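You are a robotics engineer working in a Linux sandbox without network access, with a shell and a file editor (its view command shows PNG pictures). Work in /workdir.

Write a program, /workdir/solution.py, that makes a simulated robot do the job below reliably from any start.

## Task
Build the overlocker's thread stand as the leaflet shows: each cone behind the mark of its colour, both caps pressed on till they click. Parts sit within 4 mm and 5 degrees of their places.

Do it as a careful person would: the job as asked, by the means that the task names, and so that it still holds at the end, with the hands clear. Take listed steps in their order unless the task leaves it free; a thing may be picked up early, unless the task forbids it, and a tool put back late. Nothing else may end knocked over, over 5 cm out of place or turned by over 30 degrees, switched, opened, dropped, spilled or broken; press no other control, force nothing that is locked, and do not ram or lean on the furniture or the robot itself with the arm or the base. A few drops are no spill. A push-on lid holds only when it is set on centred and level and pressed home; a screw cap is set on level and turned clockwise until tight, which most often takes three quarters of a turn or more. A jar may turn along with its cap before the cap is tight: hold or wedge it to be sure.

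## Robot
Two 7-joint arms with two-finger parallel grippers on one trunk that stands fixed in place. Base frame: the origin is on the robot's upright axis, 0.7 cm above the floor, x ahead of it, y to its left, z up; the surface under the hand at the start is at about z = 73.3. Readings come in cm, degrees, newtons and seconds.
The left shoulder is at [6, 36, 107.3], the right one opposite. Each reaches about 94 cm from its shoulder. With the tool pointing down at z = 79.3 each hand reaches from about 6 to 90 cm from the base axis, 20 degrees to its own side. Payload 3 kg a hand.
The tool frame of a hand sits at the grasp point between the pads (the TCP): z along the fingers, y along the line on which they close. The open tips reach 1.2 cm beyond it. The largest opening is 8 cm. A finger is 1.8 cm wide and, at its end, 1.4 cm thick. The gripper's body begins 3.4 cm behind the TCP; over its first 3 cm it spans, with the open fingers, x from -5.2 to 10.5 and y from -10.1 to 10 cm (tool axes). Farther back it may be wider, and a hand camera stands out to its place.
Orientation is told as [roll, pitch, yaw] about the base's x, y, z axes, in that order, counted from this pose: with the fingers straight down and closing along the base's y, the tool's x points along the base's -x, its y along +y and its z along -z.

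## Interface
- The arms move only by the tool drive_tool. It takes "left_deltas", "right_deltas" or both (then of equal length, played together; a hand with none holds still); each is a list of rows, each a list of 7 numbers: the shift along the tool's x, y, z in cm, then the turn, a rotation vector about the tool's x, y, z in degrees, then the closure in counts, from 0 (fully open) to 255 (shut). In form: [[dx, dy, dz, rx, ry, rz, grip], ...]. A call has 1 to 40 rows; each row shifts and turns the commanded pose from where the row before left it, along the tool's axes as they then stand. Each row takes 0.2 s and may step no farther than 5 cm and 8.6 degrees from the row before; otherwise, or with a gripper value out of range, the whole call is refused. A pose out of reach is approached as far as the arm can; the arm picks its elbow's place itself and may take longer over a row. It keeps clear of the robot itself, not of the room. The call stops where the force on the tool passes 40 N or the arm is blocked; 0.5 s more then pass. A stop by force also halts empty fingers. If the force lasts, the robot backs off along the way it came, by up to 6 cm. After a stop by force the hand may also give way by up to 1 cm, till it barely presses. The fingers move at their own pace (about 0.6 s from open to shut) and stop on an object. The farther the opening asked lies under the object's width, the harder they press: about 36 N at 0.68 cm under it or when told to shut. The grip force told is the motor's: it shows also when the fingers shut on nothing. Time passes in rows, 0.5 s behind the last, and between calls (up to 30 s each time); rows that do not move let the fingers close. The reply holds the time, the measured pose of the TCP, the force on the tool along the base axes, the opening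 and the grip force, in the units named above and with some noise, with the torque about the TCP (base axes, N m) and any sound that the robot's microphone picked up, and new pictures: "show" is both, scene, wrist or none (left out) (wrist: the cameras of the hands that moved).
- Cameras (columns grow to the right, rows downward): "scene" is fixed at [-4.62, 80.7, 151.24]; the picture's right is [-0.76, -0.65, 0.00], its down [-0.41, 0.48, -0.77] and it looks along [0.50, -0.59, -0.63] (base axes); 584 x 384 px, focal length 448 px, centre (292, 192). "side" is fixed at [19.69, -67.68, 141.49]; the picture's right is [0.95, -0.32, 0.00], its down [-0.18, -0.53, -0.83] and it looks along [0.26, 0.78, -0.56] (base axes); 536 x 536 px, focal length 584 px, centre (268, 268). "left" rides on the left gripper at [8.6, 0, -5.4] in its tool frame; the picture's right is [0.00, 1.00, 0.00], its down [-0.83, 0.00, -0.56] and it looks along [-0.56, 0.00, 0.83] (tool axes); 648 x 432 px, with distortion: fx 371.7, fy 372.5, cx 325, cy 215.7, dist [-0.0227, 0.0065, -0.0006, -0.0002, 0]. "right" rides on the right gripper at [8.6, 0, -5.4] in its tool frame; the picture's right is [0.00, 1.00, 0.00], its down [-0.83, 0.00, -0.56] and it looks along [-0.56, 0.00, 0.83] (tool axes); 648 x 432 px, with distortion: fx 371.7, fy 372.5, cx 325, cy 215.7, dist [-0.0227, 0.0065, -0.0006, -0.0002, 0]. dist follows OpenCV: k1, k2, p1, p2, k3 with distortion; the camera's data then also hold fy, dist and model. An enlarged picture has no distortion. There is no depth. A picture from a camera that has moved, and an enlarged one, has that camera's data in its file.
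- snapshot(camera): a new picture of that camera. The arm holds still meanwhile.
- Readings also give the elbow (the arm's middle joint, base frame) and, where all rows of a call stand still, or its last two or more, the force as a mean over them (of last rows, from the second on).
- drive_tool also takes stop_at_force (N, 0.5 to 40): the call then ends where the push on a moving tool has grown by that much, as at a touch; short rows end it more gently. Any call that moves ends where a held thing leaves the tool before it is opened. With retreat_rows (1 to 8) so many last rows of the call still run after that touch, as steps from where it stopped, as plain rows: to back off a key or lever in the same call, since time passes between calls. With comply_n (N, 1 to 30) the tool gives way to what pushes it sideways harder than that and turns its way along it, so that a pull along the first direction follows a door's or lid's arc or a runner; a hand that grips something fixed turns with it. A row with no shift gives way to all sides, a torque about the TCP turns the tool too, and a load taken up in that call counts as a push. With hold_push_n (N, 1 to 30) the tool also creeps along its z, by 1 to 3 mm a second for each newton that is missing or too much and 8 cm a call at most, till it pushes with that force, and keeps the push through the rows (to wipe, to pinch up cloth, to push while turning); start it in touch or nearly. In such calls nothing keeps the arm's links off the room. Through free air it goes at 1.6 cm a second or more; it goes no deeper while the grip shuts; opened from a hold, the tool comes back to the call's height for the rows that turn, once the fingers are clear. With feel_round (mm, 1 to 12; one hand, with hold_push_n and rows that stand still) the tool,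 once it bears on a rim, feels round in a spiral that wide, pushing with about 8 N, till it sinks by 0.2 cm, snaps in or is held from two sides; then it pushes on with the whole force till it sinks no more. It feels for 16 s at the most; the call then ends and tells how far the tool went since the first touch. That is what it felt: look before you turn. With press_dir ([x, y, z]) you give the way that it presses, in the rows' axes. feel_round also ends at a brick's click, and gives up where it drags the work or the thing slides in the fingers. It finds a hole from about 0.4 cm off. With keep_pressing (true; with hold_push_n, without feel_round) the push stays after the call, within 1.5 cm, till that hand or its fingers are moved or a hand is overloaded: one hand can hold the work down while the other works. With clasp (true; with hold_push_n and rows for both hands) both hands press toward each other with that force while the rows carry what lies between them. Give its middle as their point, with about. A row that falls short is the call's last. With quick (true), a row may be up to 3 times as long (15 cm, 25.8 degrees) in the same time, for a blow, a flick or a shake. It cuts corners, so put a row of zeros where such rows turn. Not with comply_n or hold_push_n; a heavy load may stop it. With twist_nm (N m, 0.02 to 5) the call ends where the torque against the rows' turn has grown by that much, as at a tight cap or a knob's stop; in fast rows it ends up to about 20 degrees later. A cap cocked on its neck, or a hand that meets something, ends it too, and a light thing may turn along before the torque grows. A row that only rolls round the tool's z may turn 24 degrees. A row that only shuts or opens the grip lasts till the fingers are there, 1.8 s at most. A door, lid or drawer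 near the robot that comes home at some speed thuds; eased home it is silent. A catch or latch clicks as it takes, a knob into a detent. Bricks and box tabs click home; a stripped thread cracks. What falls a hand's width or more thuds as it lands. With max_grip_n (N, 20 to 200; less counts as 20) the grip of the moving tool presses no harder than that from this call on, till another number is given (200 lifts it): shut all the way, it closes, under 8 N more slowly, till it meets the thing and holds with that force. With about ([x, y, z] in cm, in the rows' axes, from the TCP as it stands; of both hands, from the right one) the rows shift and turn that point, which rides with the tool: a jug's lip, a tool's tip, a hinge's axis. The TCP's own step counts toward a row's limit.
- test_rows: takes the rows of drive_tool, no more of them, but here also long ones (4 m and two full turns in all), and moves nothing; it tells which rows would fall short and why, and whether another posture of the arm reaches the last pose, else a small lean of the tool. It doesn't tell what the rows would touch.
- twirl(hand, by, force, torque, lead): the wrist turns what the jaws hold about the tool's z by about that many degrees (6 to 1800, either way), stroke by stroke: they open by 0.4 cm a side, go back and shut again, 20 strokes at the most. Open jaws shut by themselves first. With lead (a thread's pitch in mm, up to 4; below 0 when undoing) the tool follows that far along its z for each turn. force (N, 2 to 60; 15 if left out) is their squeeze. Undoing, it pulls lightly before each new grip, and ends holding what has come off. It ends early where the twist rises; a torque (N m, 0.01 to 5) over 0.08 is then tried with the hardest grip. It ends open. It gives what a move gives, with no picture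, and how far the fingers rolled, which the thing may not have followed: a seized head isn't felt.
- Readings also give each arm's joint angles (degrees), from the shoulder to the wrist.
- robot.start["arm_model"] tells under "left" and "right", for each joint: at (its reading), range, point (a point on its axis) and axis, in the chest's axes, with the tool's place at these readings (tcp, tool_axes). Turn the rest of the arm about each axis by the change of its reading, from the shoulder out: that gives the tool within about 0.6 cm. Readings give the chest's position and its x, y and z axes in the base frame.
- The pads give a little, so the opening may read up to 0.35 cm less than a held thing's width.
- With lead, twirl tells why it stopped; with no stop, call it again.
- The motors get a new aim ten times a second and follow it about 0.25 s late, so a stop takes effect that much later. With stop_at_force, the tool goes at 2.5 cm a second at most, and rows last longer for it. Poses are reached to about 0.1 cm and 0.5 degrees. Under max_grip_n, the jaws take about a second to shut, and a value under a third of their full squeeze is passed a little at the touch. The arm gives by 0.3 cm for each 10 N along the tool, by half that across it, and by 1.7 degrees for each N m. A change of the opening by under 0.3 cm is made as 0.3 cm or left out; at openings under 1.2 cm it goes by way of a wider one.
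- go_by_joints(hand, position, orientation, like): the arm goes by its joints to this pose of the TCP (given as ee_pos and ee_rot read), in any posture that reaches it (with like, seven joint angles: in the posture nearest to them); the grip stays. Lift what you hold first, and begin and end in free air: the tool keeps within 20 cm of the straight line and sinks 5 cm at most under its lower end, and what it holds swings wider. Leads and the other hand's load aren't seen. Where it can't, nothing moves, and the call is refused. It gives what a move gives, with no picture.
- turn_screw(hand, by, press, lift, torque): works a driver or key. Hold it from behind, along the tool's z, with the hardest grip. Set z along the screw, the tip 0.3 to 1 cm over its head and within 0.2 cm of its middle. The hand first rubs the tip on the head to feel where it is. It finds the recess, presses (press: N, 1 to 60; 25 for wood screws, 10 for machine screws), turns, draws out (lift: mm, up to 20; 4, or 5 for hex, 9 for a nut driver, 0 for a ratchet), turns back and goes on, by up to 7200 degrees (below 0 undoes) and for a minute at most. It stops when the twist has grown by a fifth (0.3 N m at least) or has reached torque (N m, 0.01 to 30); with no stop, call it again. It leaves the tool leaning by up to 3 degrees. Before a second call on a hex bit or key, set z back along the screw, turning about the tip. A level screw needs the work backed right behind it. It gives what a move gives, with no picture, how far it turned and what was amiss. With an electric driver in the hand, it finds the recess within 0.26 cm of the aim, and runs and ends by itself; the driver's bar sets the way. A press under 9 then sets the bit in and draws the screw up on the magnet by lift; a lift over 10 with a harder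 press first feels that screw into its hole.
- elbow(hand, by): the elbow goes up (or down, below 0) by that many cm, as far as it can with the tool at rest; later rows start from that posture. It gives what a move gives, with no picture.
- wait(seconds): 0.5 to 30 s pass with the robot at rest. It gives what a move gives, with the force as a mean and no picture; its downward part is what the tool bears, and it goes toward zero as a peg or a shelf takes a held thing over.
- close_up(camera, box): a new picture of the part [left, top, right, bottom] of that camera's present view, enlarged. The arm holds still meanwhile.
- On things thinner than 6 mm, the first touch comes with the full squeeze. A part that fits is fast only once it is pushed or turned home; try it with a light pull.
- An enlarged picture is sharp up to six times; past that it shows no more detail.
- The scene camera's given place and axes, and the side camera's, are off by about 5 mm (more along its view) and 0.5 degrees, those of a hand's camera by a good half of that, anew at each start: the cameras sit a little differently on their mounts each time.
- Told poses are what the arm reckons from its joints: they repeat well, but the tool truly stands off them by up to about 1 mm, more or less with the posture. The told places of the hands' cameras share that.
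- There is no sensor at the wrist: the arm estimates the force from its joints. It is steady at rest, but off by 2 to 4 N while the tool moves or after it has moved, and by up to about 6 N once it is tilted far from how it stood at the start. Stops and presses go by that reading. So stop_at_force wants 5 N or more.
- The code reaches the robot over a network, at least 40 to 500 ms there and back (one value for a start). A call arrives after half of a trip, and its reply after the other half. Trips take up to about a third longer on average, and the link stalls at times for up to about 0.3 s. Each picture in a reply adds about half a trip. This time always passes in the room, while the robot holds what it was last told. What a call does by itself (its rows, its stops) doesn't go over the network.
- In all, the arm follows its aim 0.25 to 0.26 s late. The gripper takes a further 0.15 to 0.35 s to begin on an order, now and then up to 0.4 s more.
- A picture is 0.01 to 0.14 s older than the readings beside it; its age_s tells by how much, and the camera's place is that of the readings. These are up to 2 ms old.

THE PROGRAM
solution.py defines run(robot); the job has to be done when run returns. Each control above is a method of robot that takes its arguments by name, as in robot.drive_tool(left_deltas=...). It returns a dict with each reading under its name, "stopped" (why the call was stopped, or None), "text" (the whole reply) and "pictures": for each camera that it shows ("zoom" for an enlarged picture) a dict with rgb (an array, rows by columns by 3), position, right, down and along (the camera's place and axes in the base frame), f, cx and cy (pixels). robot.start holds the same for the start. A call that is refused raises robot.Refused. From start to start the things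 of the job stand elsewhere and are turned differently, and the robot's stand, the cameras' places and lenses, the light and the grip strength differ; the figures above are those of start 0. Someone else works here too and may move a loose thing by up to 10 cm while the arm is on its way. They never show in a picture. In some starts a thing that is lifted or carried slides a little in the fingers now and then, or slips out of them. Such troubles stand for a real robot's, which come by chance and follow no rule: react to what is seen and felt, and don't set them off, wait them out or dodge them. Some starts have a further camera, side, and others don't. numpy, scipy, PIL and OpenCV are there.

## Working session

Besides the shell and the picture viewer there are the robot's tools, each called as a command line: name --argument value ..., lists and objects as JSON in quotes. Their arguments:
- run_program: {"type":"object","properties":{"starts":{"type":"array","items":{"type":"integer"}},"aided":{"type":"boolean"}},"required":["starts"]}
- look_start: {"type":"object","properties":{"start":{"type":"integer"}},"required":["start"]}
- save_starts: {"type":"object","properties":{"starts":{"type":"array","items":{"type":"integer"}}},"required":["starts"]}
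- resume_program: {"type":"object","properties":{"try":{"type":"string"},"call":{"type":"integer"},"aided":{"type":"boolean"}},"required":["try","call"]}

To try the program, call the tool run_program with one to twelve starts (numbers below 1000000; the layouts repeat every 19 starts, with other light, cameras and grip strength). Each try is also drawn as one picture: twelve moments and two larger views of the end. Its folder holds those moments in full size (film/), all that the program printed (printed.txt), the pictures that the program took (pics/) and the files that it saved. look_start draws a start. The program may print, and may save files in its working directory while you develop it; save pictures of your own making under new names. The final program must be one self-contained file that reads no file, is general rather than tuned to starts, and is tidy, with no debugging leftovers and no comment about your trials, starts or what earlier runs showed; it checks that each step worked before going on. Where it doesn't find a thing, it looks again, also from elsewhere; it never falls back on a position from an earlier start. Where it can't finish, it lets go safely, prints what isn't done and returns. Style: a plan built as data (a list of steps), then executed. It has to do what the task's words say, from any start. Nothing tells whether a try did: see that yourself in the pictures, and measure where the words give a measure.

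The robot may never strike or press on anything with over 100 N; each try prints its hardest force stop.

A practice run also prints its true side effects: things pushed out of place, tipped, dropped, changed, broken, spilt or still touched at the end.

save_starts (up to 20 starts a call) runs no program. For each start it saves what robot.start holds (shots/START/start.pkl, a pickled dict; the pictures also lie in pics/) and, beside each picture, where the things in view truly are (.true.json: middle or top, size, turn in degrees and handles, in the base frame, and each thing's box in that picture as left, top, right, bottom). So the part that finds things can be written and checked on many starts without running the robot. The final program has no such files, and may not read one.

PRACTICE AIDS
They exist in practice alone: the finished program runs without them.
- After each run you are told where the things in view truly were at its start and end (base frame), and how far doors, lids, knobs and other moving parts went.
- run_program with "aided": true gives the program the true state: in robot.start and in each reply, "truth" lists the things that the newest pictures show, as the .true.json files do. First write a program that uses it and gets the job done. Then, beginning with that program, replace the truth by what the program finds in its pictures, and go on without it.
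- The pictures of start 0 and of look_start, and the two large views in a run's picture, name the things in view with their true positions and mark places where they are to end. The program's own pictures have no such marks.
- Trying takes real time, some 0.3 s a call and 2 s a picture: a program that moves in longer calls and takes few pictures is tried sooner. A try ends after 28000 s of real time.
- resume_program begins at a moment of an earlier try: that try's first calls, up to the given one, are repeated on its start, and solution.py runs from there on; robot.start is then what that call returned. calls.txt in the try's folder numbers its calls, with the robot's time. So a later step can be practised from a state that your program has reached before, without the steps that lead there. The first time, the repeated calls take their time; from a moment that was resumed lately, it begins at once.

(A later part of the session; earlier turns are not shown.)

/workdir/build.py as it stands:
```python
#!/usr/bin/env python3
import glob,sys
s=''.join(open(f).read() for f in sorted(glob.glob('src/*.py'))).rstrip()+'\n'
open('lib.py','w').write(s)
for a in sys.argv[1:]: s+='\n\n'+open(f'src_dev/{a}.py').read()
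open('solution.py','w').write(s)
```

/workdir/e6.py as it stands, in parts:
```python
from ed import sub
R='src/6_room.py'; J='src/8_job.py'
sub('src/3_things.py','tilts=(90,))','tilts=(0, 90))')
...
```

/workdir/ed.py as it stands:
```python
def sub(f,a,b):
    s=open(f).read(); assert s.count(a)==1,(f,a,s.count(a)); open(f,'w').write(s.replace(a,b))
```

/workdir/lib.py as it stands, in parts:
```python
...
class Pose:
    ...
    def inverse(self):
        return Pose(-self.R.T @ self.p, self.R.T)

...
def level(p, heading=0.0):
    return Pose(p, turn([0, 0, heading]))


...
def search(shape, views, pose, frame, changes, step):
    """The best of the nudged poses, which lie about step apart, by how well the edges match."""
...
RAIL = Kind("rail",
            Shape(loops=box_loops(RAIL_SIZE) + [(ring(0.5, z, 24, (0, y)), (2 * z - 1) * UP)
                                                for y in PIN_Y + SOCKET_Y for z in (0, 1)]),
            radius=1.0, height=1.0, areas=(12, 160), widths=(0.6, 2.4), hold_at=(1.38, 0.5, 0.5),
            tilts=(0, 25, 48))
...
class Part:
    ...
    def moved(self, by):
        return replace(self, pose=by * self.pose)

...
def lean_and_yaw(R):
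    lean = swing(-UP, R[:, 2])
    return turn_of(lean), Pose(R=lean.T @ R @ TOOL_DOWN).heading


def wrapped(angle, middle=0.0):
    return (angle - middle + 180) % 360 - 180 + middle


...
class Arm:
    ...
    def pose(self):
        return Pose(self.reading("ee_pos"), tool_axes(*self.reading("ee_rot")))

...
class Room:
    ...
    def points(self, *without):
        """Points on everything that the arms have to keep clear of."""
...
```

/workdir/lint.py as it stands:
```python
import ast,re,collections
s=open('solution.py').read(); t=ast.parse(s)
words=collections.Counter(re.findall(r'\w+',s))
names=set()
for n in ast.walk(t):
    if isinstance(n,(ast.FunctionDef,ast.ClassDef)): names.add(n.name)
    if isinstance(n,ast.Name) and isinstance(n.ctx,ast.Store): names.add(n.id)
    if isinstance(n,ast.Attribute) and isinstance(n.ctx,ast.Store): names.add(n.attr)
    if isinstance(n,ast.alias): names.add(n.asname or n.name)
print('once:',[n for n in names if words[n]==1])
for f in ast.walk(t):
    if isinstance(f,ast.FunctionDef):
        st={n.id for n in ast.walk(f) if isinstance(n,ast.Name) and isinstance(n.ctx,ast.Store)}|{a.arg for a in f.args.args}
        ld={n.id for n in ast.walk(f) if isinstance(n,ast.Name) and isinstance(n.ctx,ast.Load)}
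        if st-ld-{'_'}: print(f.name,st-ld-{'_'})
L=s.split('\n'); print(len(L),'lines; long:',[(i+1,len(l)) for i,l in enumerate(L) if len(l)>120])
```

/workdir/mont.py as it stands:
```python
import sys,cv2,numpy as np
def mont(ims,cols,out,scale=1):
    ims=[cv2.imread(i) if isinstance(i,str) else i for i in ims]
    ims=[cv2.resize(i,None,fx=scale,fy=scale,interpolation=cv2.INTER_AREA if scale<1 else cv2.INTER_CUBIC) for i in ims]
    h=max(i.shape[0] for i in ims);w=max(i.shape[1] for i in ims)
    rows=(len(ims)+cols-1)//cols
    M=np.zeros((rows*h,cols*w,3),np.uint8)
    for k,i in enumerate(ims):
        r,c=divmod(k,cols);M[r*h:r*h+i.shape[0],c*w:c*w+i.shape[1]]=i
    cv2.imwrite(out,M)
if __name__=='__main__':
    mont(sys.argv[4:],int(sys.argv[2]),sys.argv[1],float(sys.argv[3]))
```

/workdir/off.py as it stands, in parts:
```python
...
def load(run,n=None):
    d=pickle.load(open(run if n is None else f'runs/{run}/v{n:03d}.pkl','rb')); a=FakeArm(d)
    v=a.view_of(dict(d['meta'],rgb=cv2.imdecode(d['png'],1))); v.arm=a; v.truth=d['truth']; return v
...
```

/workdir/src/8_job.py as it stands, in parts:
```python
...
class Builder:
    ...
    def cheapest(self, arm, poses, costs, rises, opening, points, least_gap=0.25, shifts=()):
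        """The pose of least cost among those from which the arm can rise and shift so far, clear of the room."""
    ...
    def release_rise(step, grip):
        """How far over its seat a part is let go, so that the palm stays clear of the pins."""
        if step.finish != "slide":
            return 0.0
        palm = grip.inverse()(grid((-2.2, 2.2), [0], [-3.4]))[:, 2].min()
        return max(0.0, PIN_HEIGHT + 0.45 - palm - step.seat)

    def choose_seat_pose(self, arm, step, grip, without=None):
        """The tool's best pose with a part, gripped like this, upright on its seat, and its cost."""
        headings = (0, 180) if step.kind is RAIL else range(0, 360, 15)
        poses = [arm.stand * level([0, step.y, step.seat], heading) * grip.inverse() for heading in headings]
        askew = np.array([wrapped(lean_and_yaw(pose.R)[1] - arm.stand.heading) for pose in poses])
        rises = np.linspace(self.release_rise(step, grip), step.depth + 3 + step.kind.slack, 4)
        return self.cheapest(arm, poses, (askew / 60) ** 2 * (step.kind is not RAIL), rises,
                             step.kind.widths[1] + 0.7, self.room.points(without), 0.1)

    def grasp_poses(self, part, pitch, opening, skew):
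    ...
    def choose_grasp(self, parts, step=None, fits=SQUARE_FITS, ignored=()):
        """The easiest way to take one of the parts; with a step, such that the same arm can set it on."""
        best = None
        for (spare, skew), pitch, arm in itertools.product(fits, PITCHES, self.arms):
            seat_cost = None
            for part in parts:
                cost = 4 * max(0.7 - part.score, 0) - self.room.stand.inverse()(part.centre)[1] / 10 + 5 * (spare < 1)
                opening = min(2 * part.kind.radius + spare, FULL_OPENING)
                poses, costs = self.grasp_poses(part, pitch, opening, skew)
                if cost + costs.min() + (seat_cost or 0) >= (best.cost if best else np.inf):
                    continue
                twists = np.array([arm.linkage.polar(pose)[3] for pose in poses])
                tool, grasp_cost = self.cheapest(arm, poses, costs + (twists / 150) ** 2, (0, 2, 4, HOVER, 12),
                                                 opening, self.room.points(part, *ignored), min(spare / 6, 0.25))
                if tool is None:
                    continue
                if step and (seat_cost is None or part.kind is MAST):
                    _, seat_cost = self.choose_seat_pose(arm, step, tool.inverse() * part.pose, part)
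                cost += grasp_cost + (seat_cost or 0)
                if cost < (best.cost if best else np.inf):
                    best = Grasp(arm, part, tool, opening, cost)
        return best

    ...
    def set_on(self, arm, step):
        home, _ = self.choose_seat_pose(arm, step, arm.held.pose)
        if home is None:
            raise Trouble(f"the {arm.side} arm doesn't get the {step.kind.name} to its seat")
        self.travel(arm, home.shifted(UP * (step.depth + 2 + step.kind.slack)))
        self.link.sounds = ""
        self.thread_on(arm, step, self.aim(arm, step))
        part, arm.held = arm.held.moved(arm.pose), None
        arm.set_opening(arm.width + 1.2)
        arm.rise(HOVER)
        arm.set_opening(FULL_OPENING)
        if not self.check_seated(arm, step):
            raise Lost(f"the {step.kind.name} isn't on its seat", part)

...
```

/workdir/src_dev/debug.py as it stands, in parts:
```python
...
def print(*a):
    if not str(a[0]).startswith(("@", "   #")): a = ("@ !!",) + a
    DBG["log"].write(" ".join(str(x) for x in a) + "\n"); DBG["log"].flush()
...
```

View /workdir/v/ends0.png

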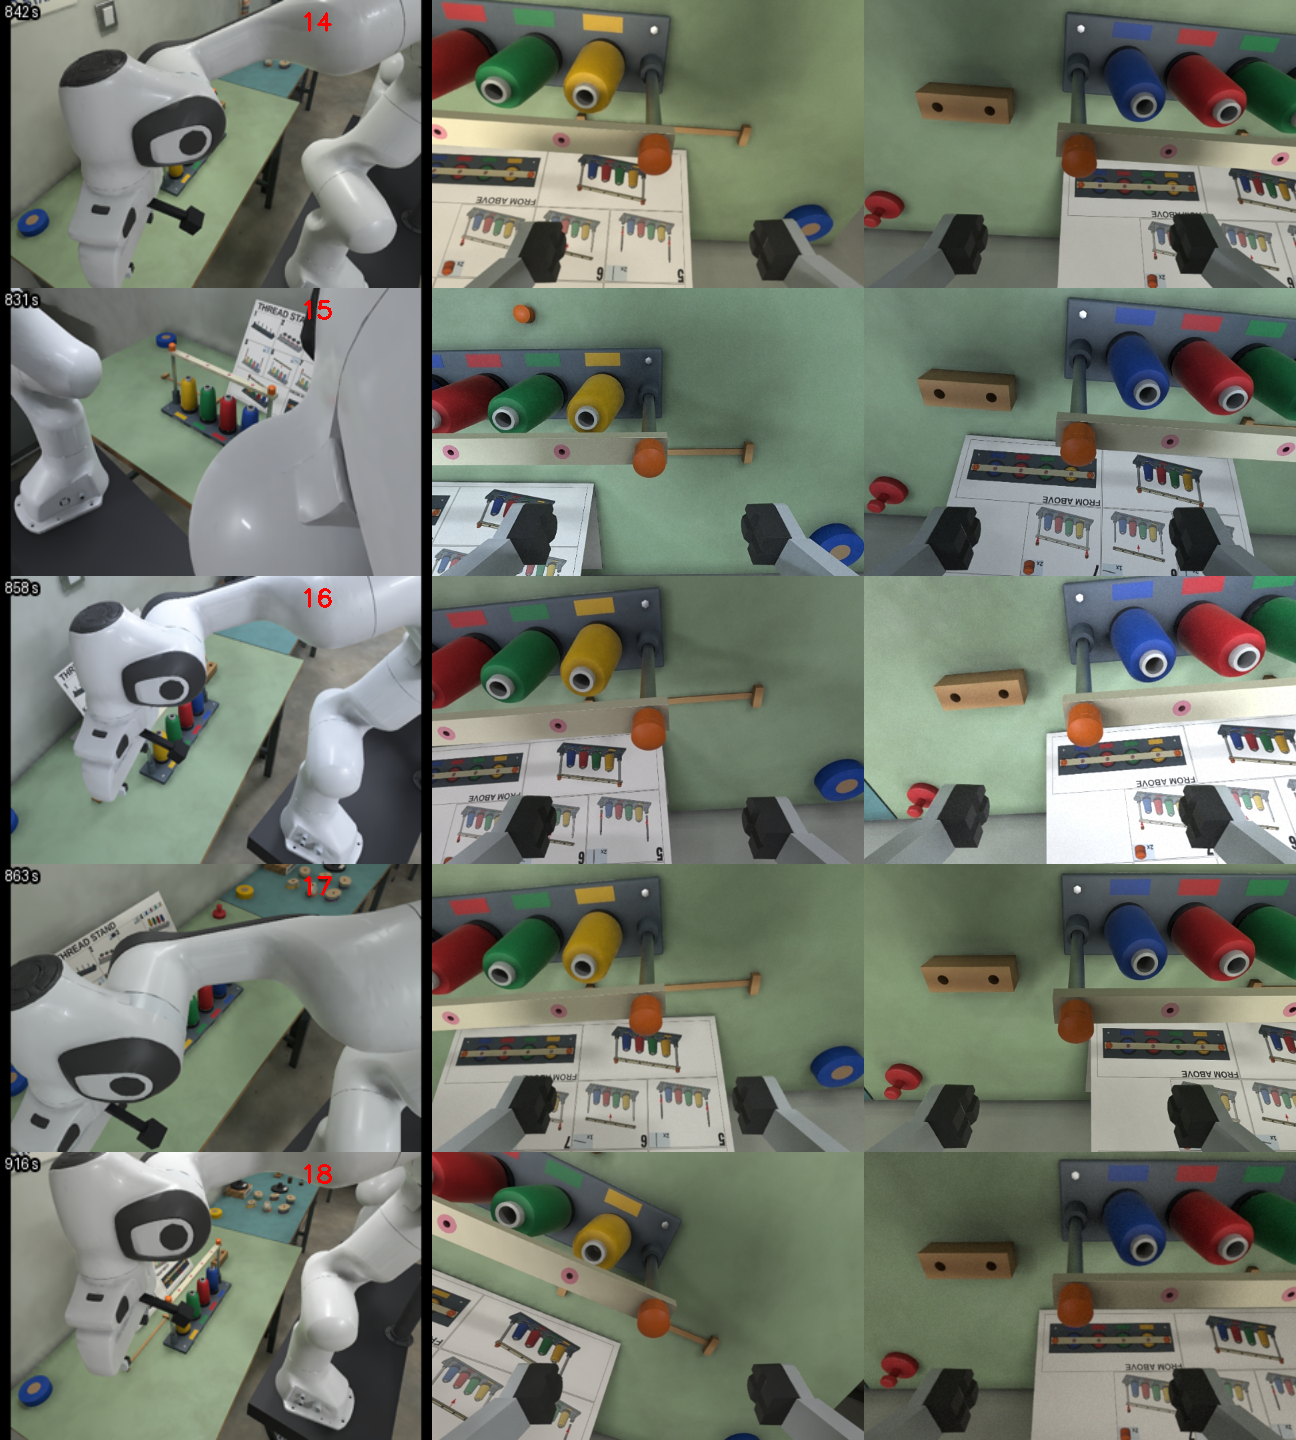

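```bash
cd /workdir && python3 - <<'EOF'
import json,glob
for s in (0,7,1907,3807,570007,950007,28,8):
    for f in glob.glob(f'shots/{s}/pics/*.true.json'):
        d=json.load(open(f)); d=d if isinstance(d,list) else d.get('things',d)
        r=[t for t in d if 'rail' in t['name']]
        if r: print(s,r[0]); break
EOF
grep -A12 "take left rail" runs/017_start10/log.txt | cut -c1-150; grep "rail" runs/013_start64/log.txt runs/010_start45/log.txt | cut -c1-200 | head -20
cat > t33.py <<'EOF'
from off import *
ims=[]
for run in ('010_start45','017_start10'):
    L=open(f'runs/{run}/log.txt').read()
    for pat in (r'resting rail v(\d+)',r'seated rail True v(\d+)'):
        ims.append(load(run,int(re.search(pat,L)[1])).picture['rgb'][...,::-1].astype(np.uint8))
cv2.imwrite('v/a.png',np.vstack([np.hstack(ims[i:i+2]) for i in (0,2)]))
EOF
python3 t33.py
```

```text
0 {'name': 'thread guide rail', 'centre': [58.2, 41.6, 75.0], 'size': [37.0, 2.0, 1.0], 'yaw': -80.0, 'tilt': 0, 'foot_top_z': [74.5, 75.5], 'box': [249, 190, 326, 265]}
7 {'name': 'thread guide rail', 'centre': [75.1, 24.0, 75.0], 'size': [37.0, 2.0, 1.0], 'yaw': -95.0, 'tilt': 180, 'foot_top_z': [74.5, 75.5], 'box': [88, 283, 189, 436]}
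1907 {'name': 'thread guide rail', 'centre': [75.1, 24.0, 74.9], 'size': [37.0, 2.0, 1.0], 'yaw': -95.0, 'tilt': 180, 'foot_top_z': [74.4, 75.4], 'box': [111, 293, 213, 375]}
3807 {'name': 'thread guide rail', 'centre': [75.1, 24.0, 74.6], 'size': [37.0, 2.0, 1.0], 'yaw': -95.0, 'tilt': 180, 'foot_top_z': [74.1, 75.1], 'box': [197, 309, 286, 490]}
570007 {'name': 'thread guide rail', 'centre': [75.1, 24.0, 74.5], 'size': [37.0, 2.0, 1.0], 'yaw': -95.0, 'tilt': 180, 'foot_top_z': [74.0, 75.0], 'box': [314, 148, 329, 282]}
950007 {'name': 'thread guide rail', 'centre': [75.1, 24.0, 73.7], 'size': [37.0, 2.0, 1.0], 'yaw': -95.0, 'tilt': 180, 'foot_top_z': [73.2, 74.2], 'box': [43, 264, 190, 414]}
28 {'name': 'thread guide rail', 'centre': [62.6, 40.3, 76.6], 'size': [37.0, 2.0, 1.0], 'yaw': -74.0, 'tilt': 0, 'foot_top_z': [76.1, 77.1], 'box': [144, 183, 277, 248]}
8 {'name': 'thread guide rail', 'centre': [69.4, 14.7, 75.3], 'size': [37.0, 2.0, 1.0], 'yaw': -102.0, 'tilt': 0, 'foot_top_z': [74.8, 75.8], 'box': [149, 271, 245, 363]}
@ take left rail [74.06 29.38 76.28] tilt 0 open 3.5 lean,yaw [-0. 12.  0.] 92 cost 5.0
   #336 798.8 r27  [30.08, -70.42, 112.32] [-0.1, -0.2, -25.0] F [-0.5, 1.3, 0.4] w 8.0 0.1 q [-5, -34, -42, 135, -23, 73, -10]  
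   #337 803.9 l22  [73.76, 40.49, 83.4] [-0.3, 11.9, 91.4] F [0.5, -2.2, -1.4] w 8.0 0.1 q [-4, 41, -3, 95, 19, 46, 72]  
@ resting rail v338 sup 0.92 True tilt 0.0 err [ 0.   -0.07 -0.03] truetilt 0 moved [ 0.05 -0.05 -0.01]
   #339 806.1 l5  [73.84, 40.57, 79.14] [-0.2, 11.9, 91.4] F [1.2, -1.4, -2.3] w 3.52 0.1 q [-4, 46, -2, 94, 20, 43, 71]  
   #340 807.6 l4 {'stop_at_force': 9.0} [73.81, 40.55, 77.16] [-0.2, 11.9, 91.4] F [-0.3, -3.0, 0.3] w 3.52 0.0 q [-4, 48, -2, 93, 20, 42, 71]  
   #341 809.1 l2  [73.8, 40.55, 77.15] [-0.2, 11.9, 91.4] F [-0.1, -3.0, 0.0] w 1.98 42.5 q [-4, 48, -2, 93, 20, 42, 71]  
   #342 811.1 l6  [73.75, 40.57, 80.63] [-0.2, 11.7, 91.4] F [0.8, -1.4, -1.6] w 1.98 42.0 q [-4, 44, -3, 94, 20, 44, 72]  
   #343 820.8 l40  [71.93, 16.39, 92.03] [0.9, 3.7, -13.0] F [0.6, 0.1, 0.1] w 1.98 42.0 q [8, 36, 11, 89, -8, 60, 8]  
   #344 827.7 l31  [65.28, -0.27, 97.94] [0.0, 11.8, -88.8] F [1.5, -0.1, -3.4] w 1.98 42.1 q [16, 38, 24, 80, -25, 74, -44]  
@ grip rail v345 sup 0.85 foot [10.64 -0.03  3.81] axis [12.83 -0.19] tilt 1.2 err [ 0.01  0.04 -0.21] truetilt 0 true-in-tool [10.77 -0.05  3.11]
@ stand sup 0.00 [0. 0. 0.] 0.0
   #346 829.4 l3  [65.42, -0.28, 97.86] [0.0, 12.9, -88.9] F [0.9, -2.1, -1.9] w 1.98 42.1 q [17, 38, 24, 78, -25, 76, -43]  
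runs/013_start64/log.txt:@   rail cream 0.8 tilt 0.0 err [0.03 0.01 0.01] truetilt 180
runs/013_start64/log.txt:@ === guide rail cpu 206
runs/013_start64/log.txt:@ take left rail [75.13 24.01 74.51] tilt 0 open 3.5 lean,yaw [-0. 34.  0.] 85 cost 2.8
runs/013_start64/log.txt:@ resting rail v692 sup 0.92 True tilt 0.0 err [0.01 0.   0.01] truetilt 180 moved [-0.01 -0.01  0.  ]
runs/013_start64/log.txt:@ grip rail v701 sup 0.85 foot [2.25 0.01 3.41] axis [32.43  0.33] tilt 0.2 err [ 0.05 -0.06 -0.06] truetilt 180 true-in-tool [ 2.61 -0.04  2.98]
runs/013_start64/log.txt:@ grip rail v703 sup 0.83 foot [ 2.24 -0.04  3.41] axis [32.57  0.33] tilt 0.2 err [ 0.02 -0.05 -0.03] truetilt 180 true-in-tool [ 2.59 -0.06  3.01]
runs/013_start64/log.txt:@ seated rail True v711 sup 0.91 col True local [0.09 0.   0.  ] tilt 0.1 err [ 0.04 -0.08  0.01] truetilt 180
runs/013_start64/log.txt:@ result guide rail True
runs/010_start45/log.txt:@   rail cream 0.72 tilt 0.0 err [ 0.04 -0.17 -0.  ] truetilt 180
runs/010_start45/log.txt:@ === guide rail cpu 35
runs/010_start45/log.txt:@ take left rail [75.14 23.83 73.7 ] tilt 0 open 3.5 lean,yaw [-0. 34.  0.] 85 cost 2.8
runs/010_start45/log.txt:@ resting rail v293 sup 0.94 True tilt 0.0 err [ 0.04 -0.13 -0.02] truetilt 180 moved [-0.    0.03 -0.02]
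runs/010_start45/log.txt:@ grip rail v301 sup 0.83 foot [ 2.17 -0.01  3.36] axis [32.55  0.17] tilt 0.5 err [-0.06 -0.1   0.02] truetilt 180 true-in-tool [2.53 0.05 3.03]
runs/010_start45/log.txt:@ grip rail v303 sup 0.84 foot [2.17 0.   3.33] axis [32.97  0.16] tilt 1.0 err [ 0.01 -0.09  0.05] truetilt 180 true-in-tool [ 2.5  -0.01  3.01]
runs/010_start45/log.txt:@ seated rail True v309 sup 0.93 col True local [-0.01 -0.   -0.01] tilt 0.3 err [ 0.02  0.02 -0.02] truetilt 180
runs/010_start45/log.txt:@ result guide rail True
```

View /workdir/v/a.png

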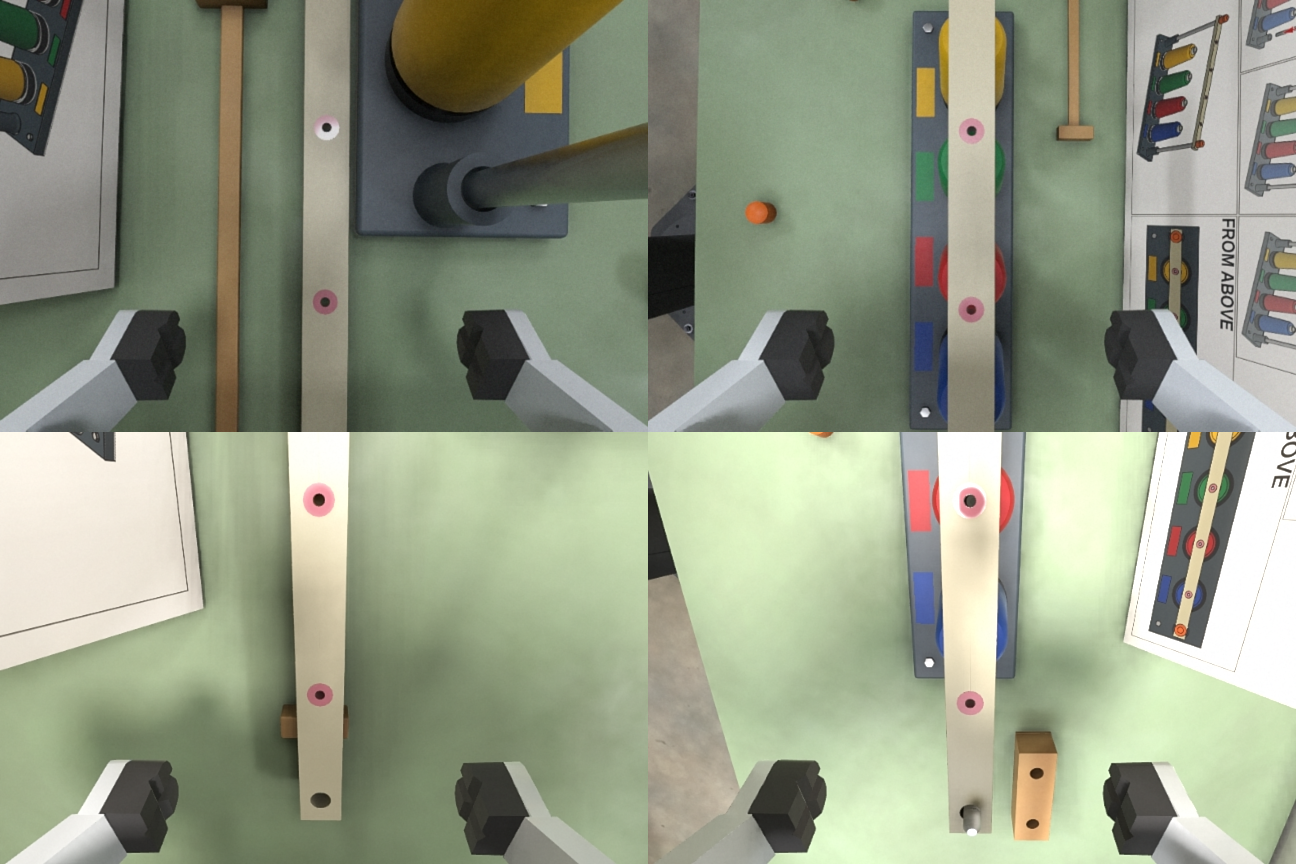

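```bash
cd /workdir && cat > e7.py <<'EOF'
from ed import sub
J='src/8_job.py'
sub(J,'''    def choose_seat_pose(self, arm, step, grip, without=None):
        """The tool's best pose with a part, gripped like this, upright on its seat, and its cost."""
        headings = (0, 180) if step.kind is RAIL else range(0, 360, 15)
        poses = [arm.stand * level([0, step.y, step.seat], heading) * grip.inverse() for heading in headings]
        askew = np.array([wrapped(lean_and_yaw(pose.R)[1] - arm.stand.heading) for pose in poses])
        rises = np.linspace(self.release_rise(step, grip), step.depth + 3 + step.kind.slack, 4)
        return self.cheapest(arm, poses, (askew / 60) ** 2 * (step.kind is not RAIL), rises,
                             step.kind.widths[1] + 0.7, self.room.points(without), 0.1)
''','''    def choose_seat_pose(self, arm, step, tool, part):
        """The best pose for the tool that holds the part like this to have it on its seat, and its cost."""
        grip = tool.inverse() * part.pose
        spacing, yaw = (180, lean_and_yaw(tool.R)[1]) if step.kind is RAIL else (15, arm.stand.heading)
        poses = [arm.stand * level([0, step.y, step.seat], angle) * grip.inverse() for angle in range(0, 360, spacing)]
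        askew = np.array([wrapped(lean_and_yaw(pose.R)[1] - yaw) for pose in poses])
        rises = np.linspace(self.release_rise(step, grip), step.depth + 3 + step.kind.slack, 4)
        opening = step.kind.widths[1] + 0.7
        return self.cheapest(arm, poses, (askew / 60) ** 2, rises, opening, self.room.points(part), 0.1)
''')
sub(J,'self.choose_seat_pose(arm, step, tool.inverse() * part.pose, part)','self.choose_seat_pose(arm, step, tool, part)')
sub(J,'self.choose_seat_pose(arm, step, arm.held.pose)','self.choose_seat_pose(arm, step, arm.pose, arm.held.moved(arm.pose))')
EOF
python3 e7.py && ./build.py && python3 lint.py && ./build.py debug && python3 dry.py 10 7 | grep -i "rail\|fail\|error"
```

```text
once: ['__mul__', '__call__', 'run']
1935 lines; long: []
   guide rail rail[ 9 18] l lean[ 0 12] y92 gap1.3 q4 93 5s
   guide rail rail[ 5 18] l lean[ 0 34] y85 gap1.6 q4 82 3s
```

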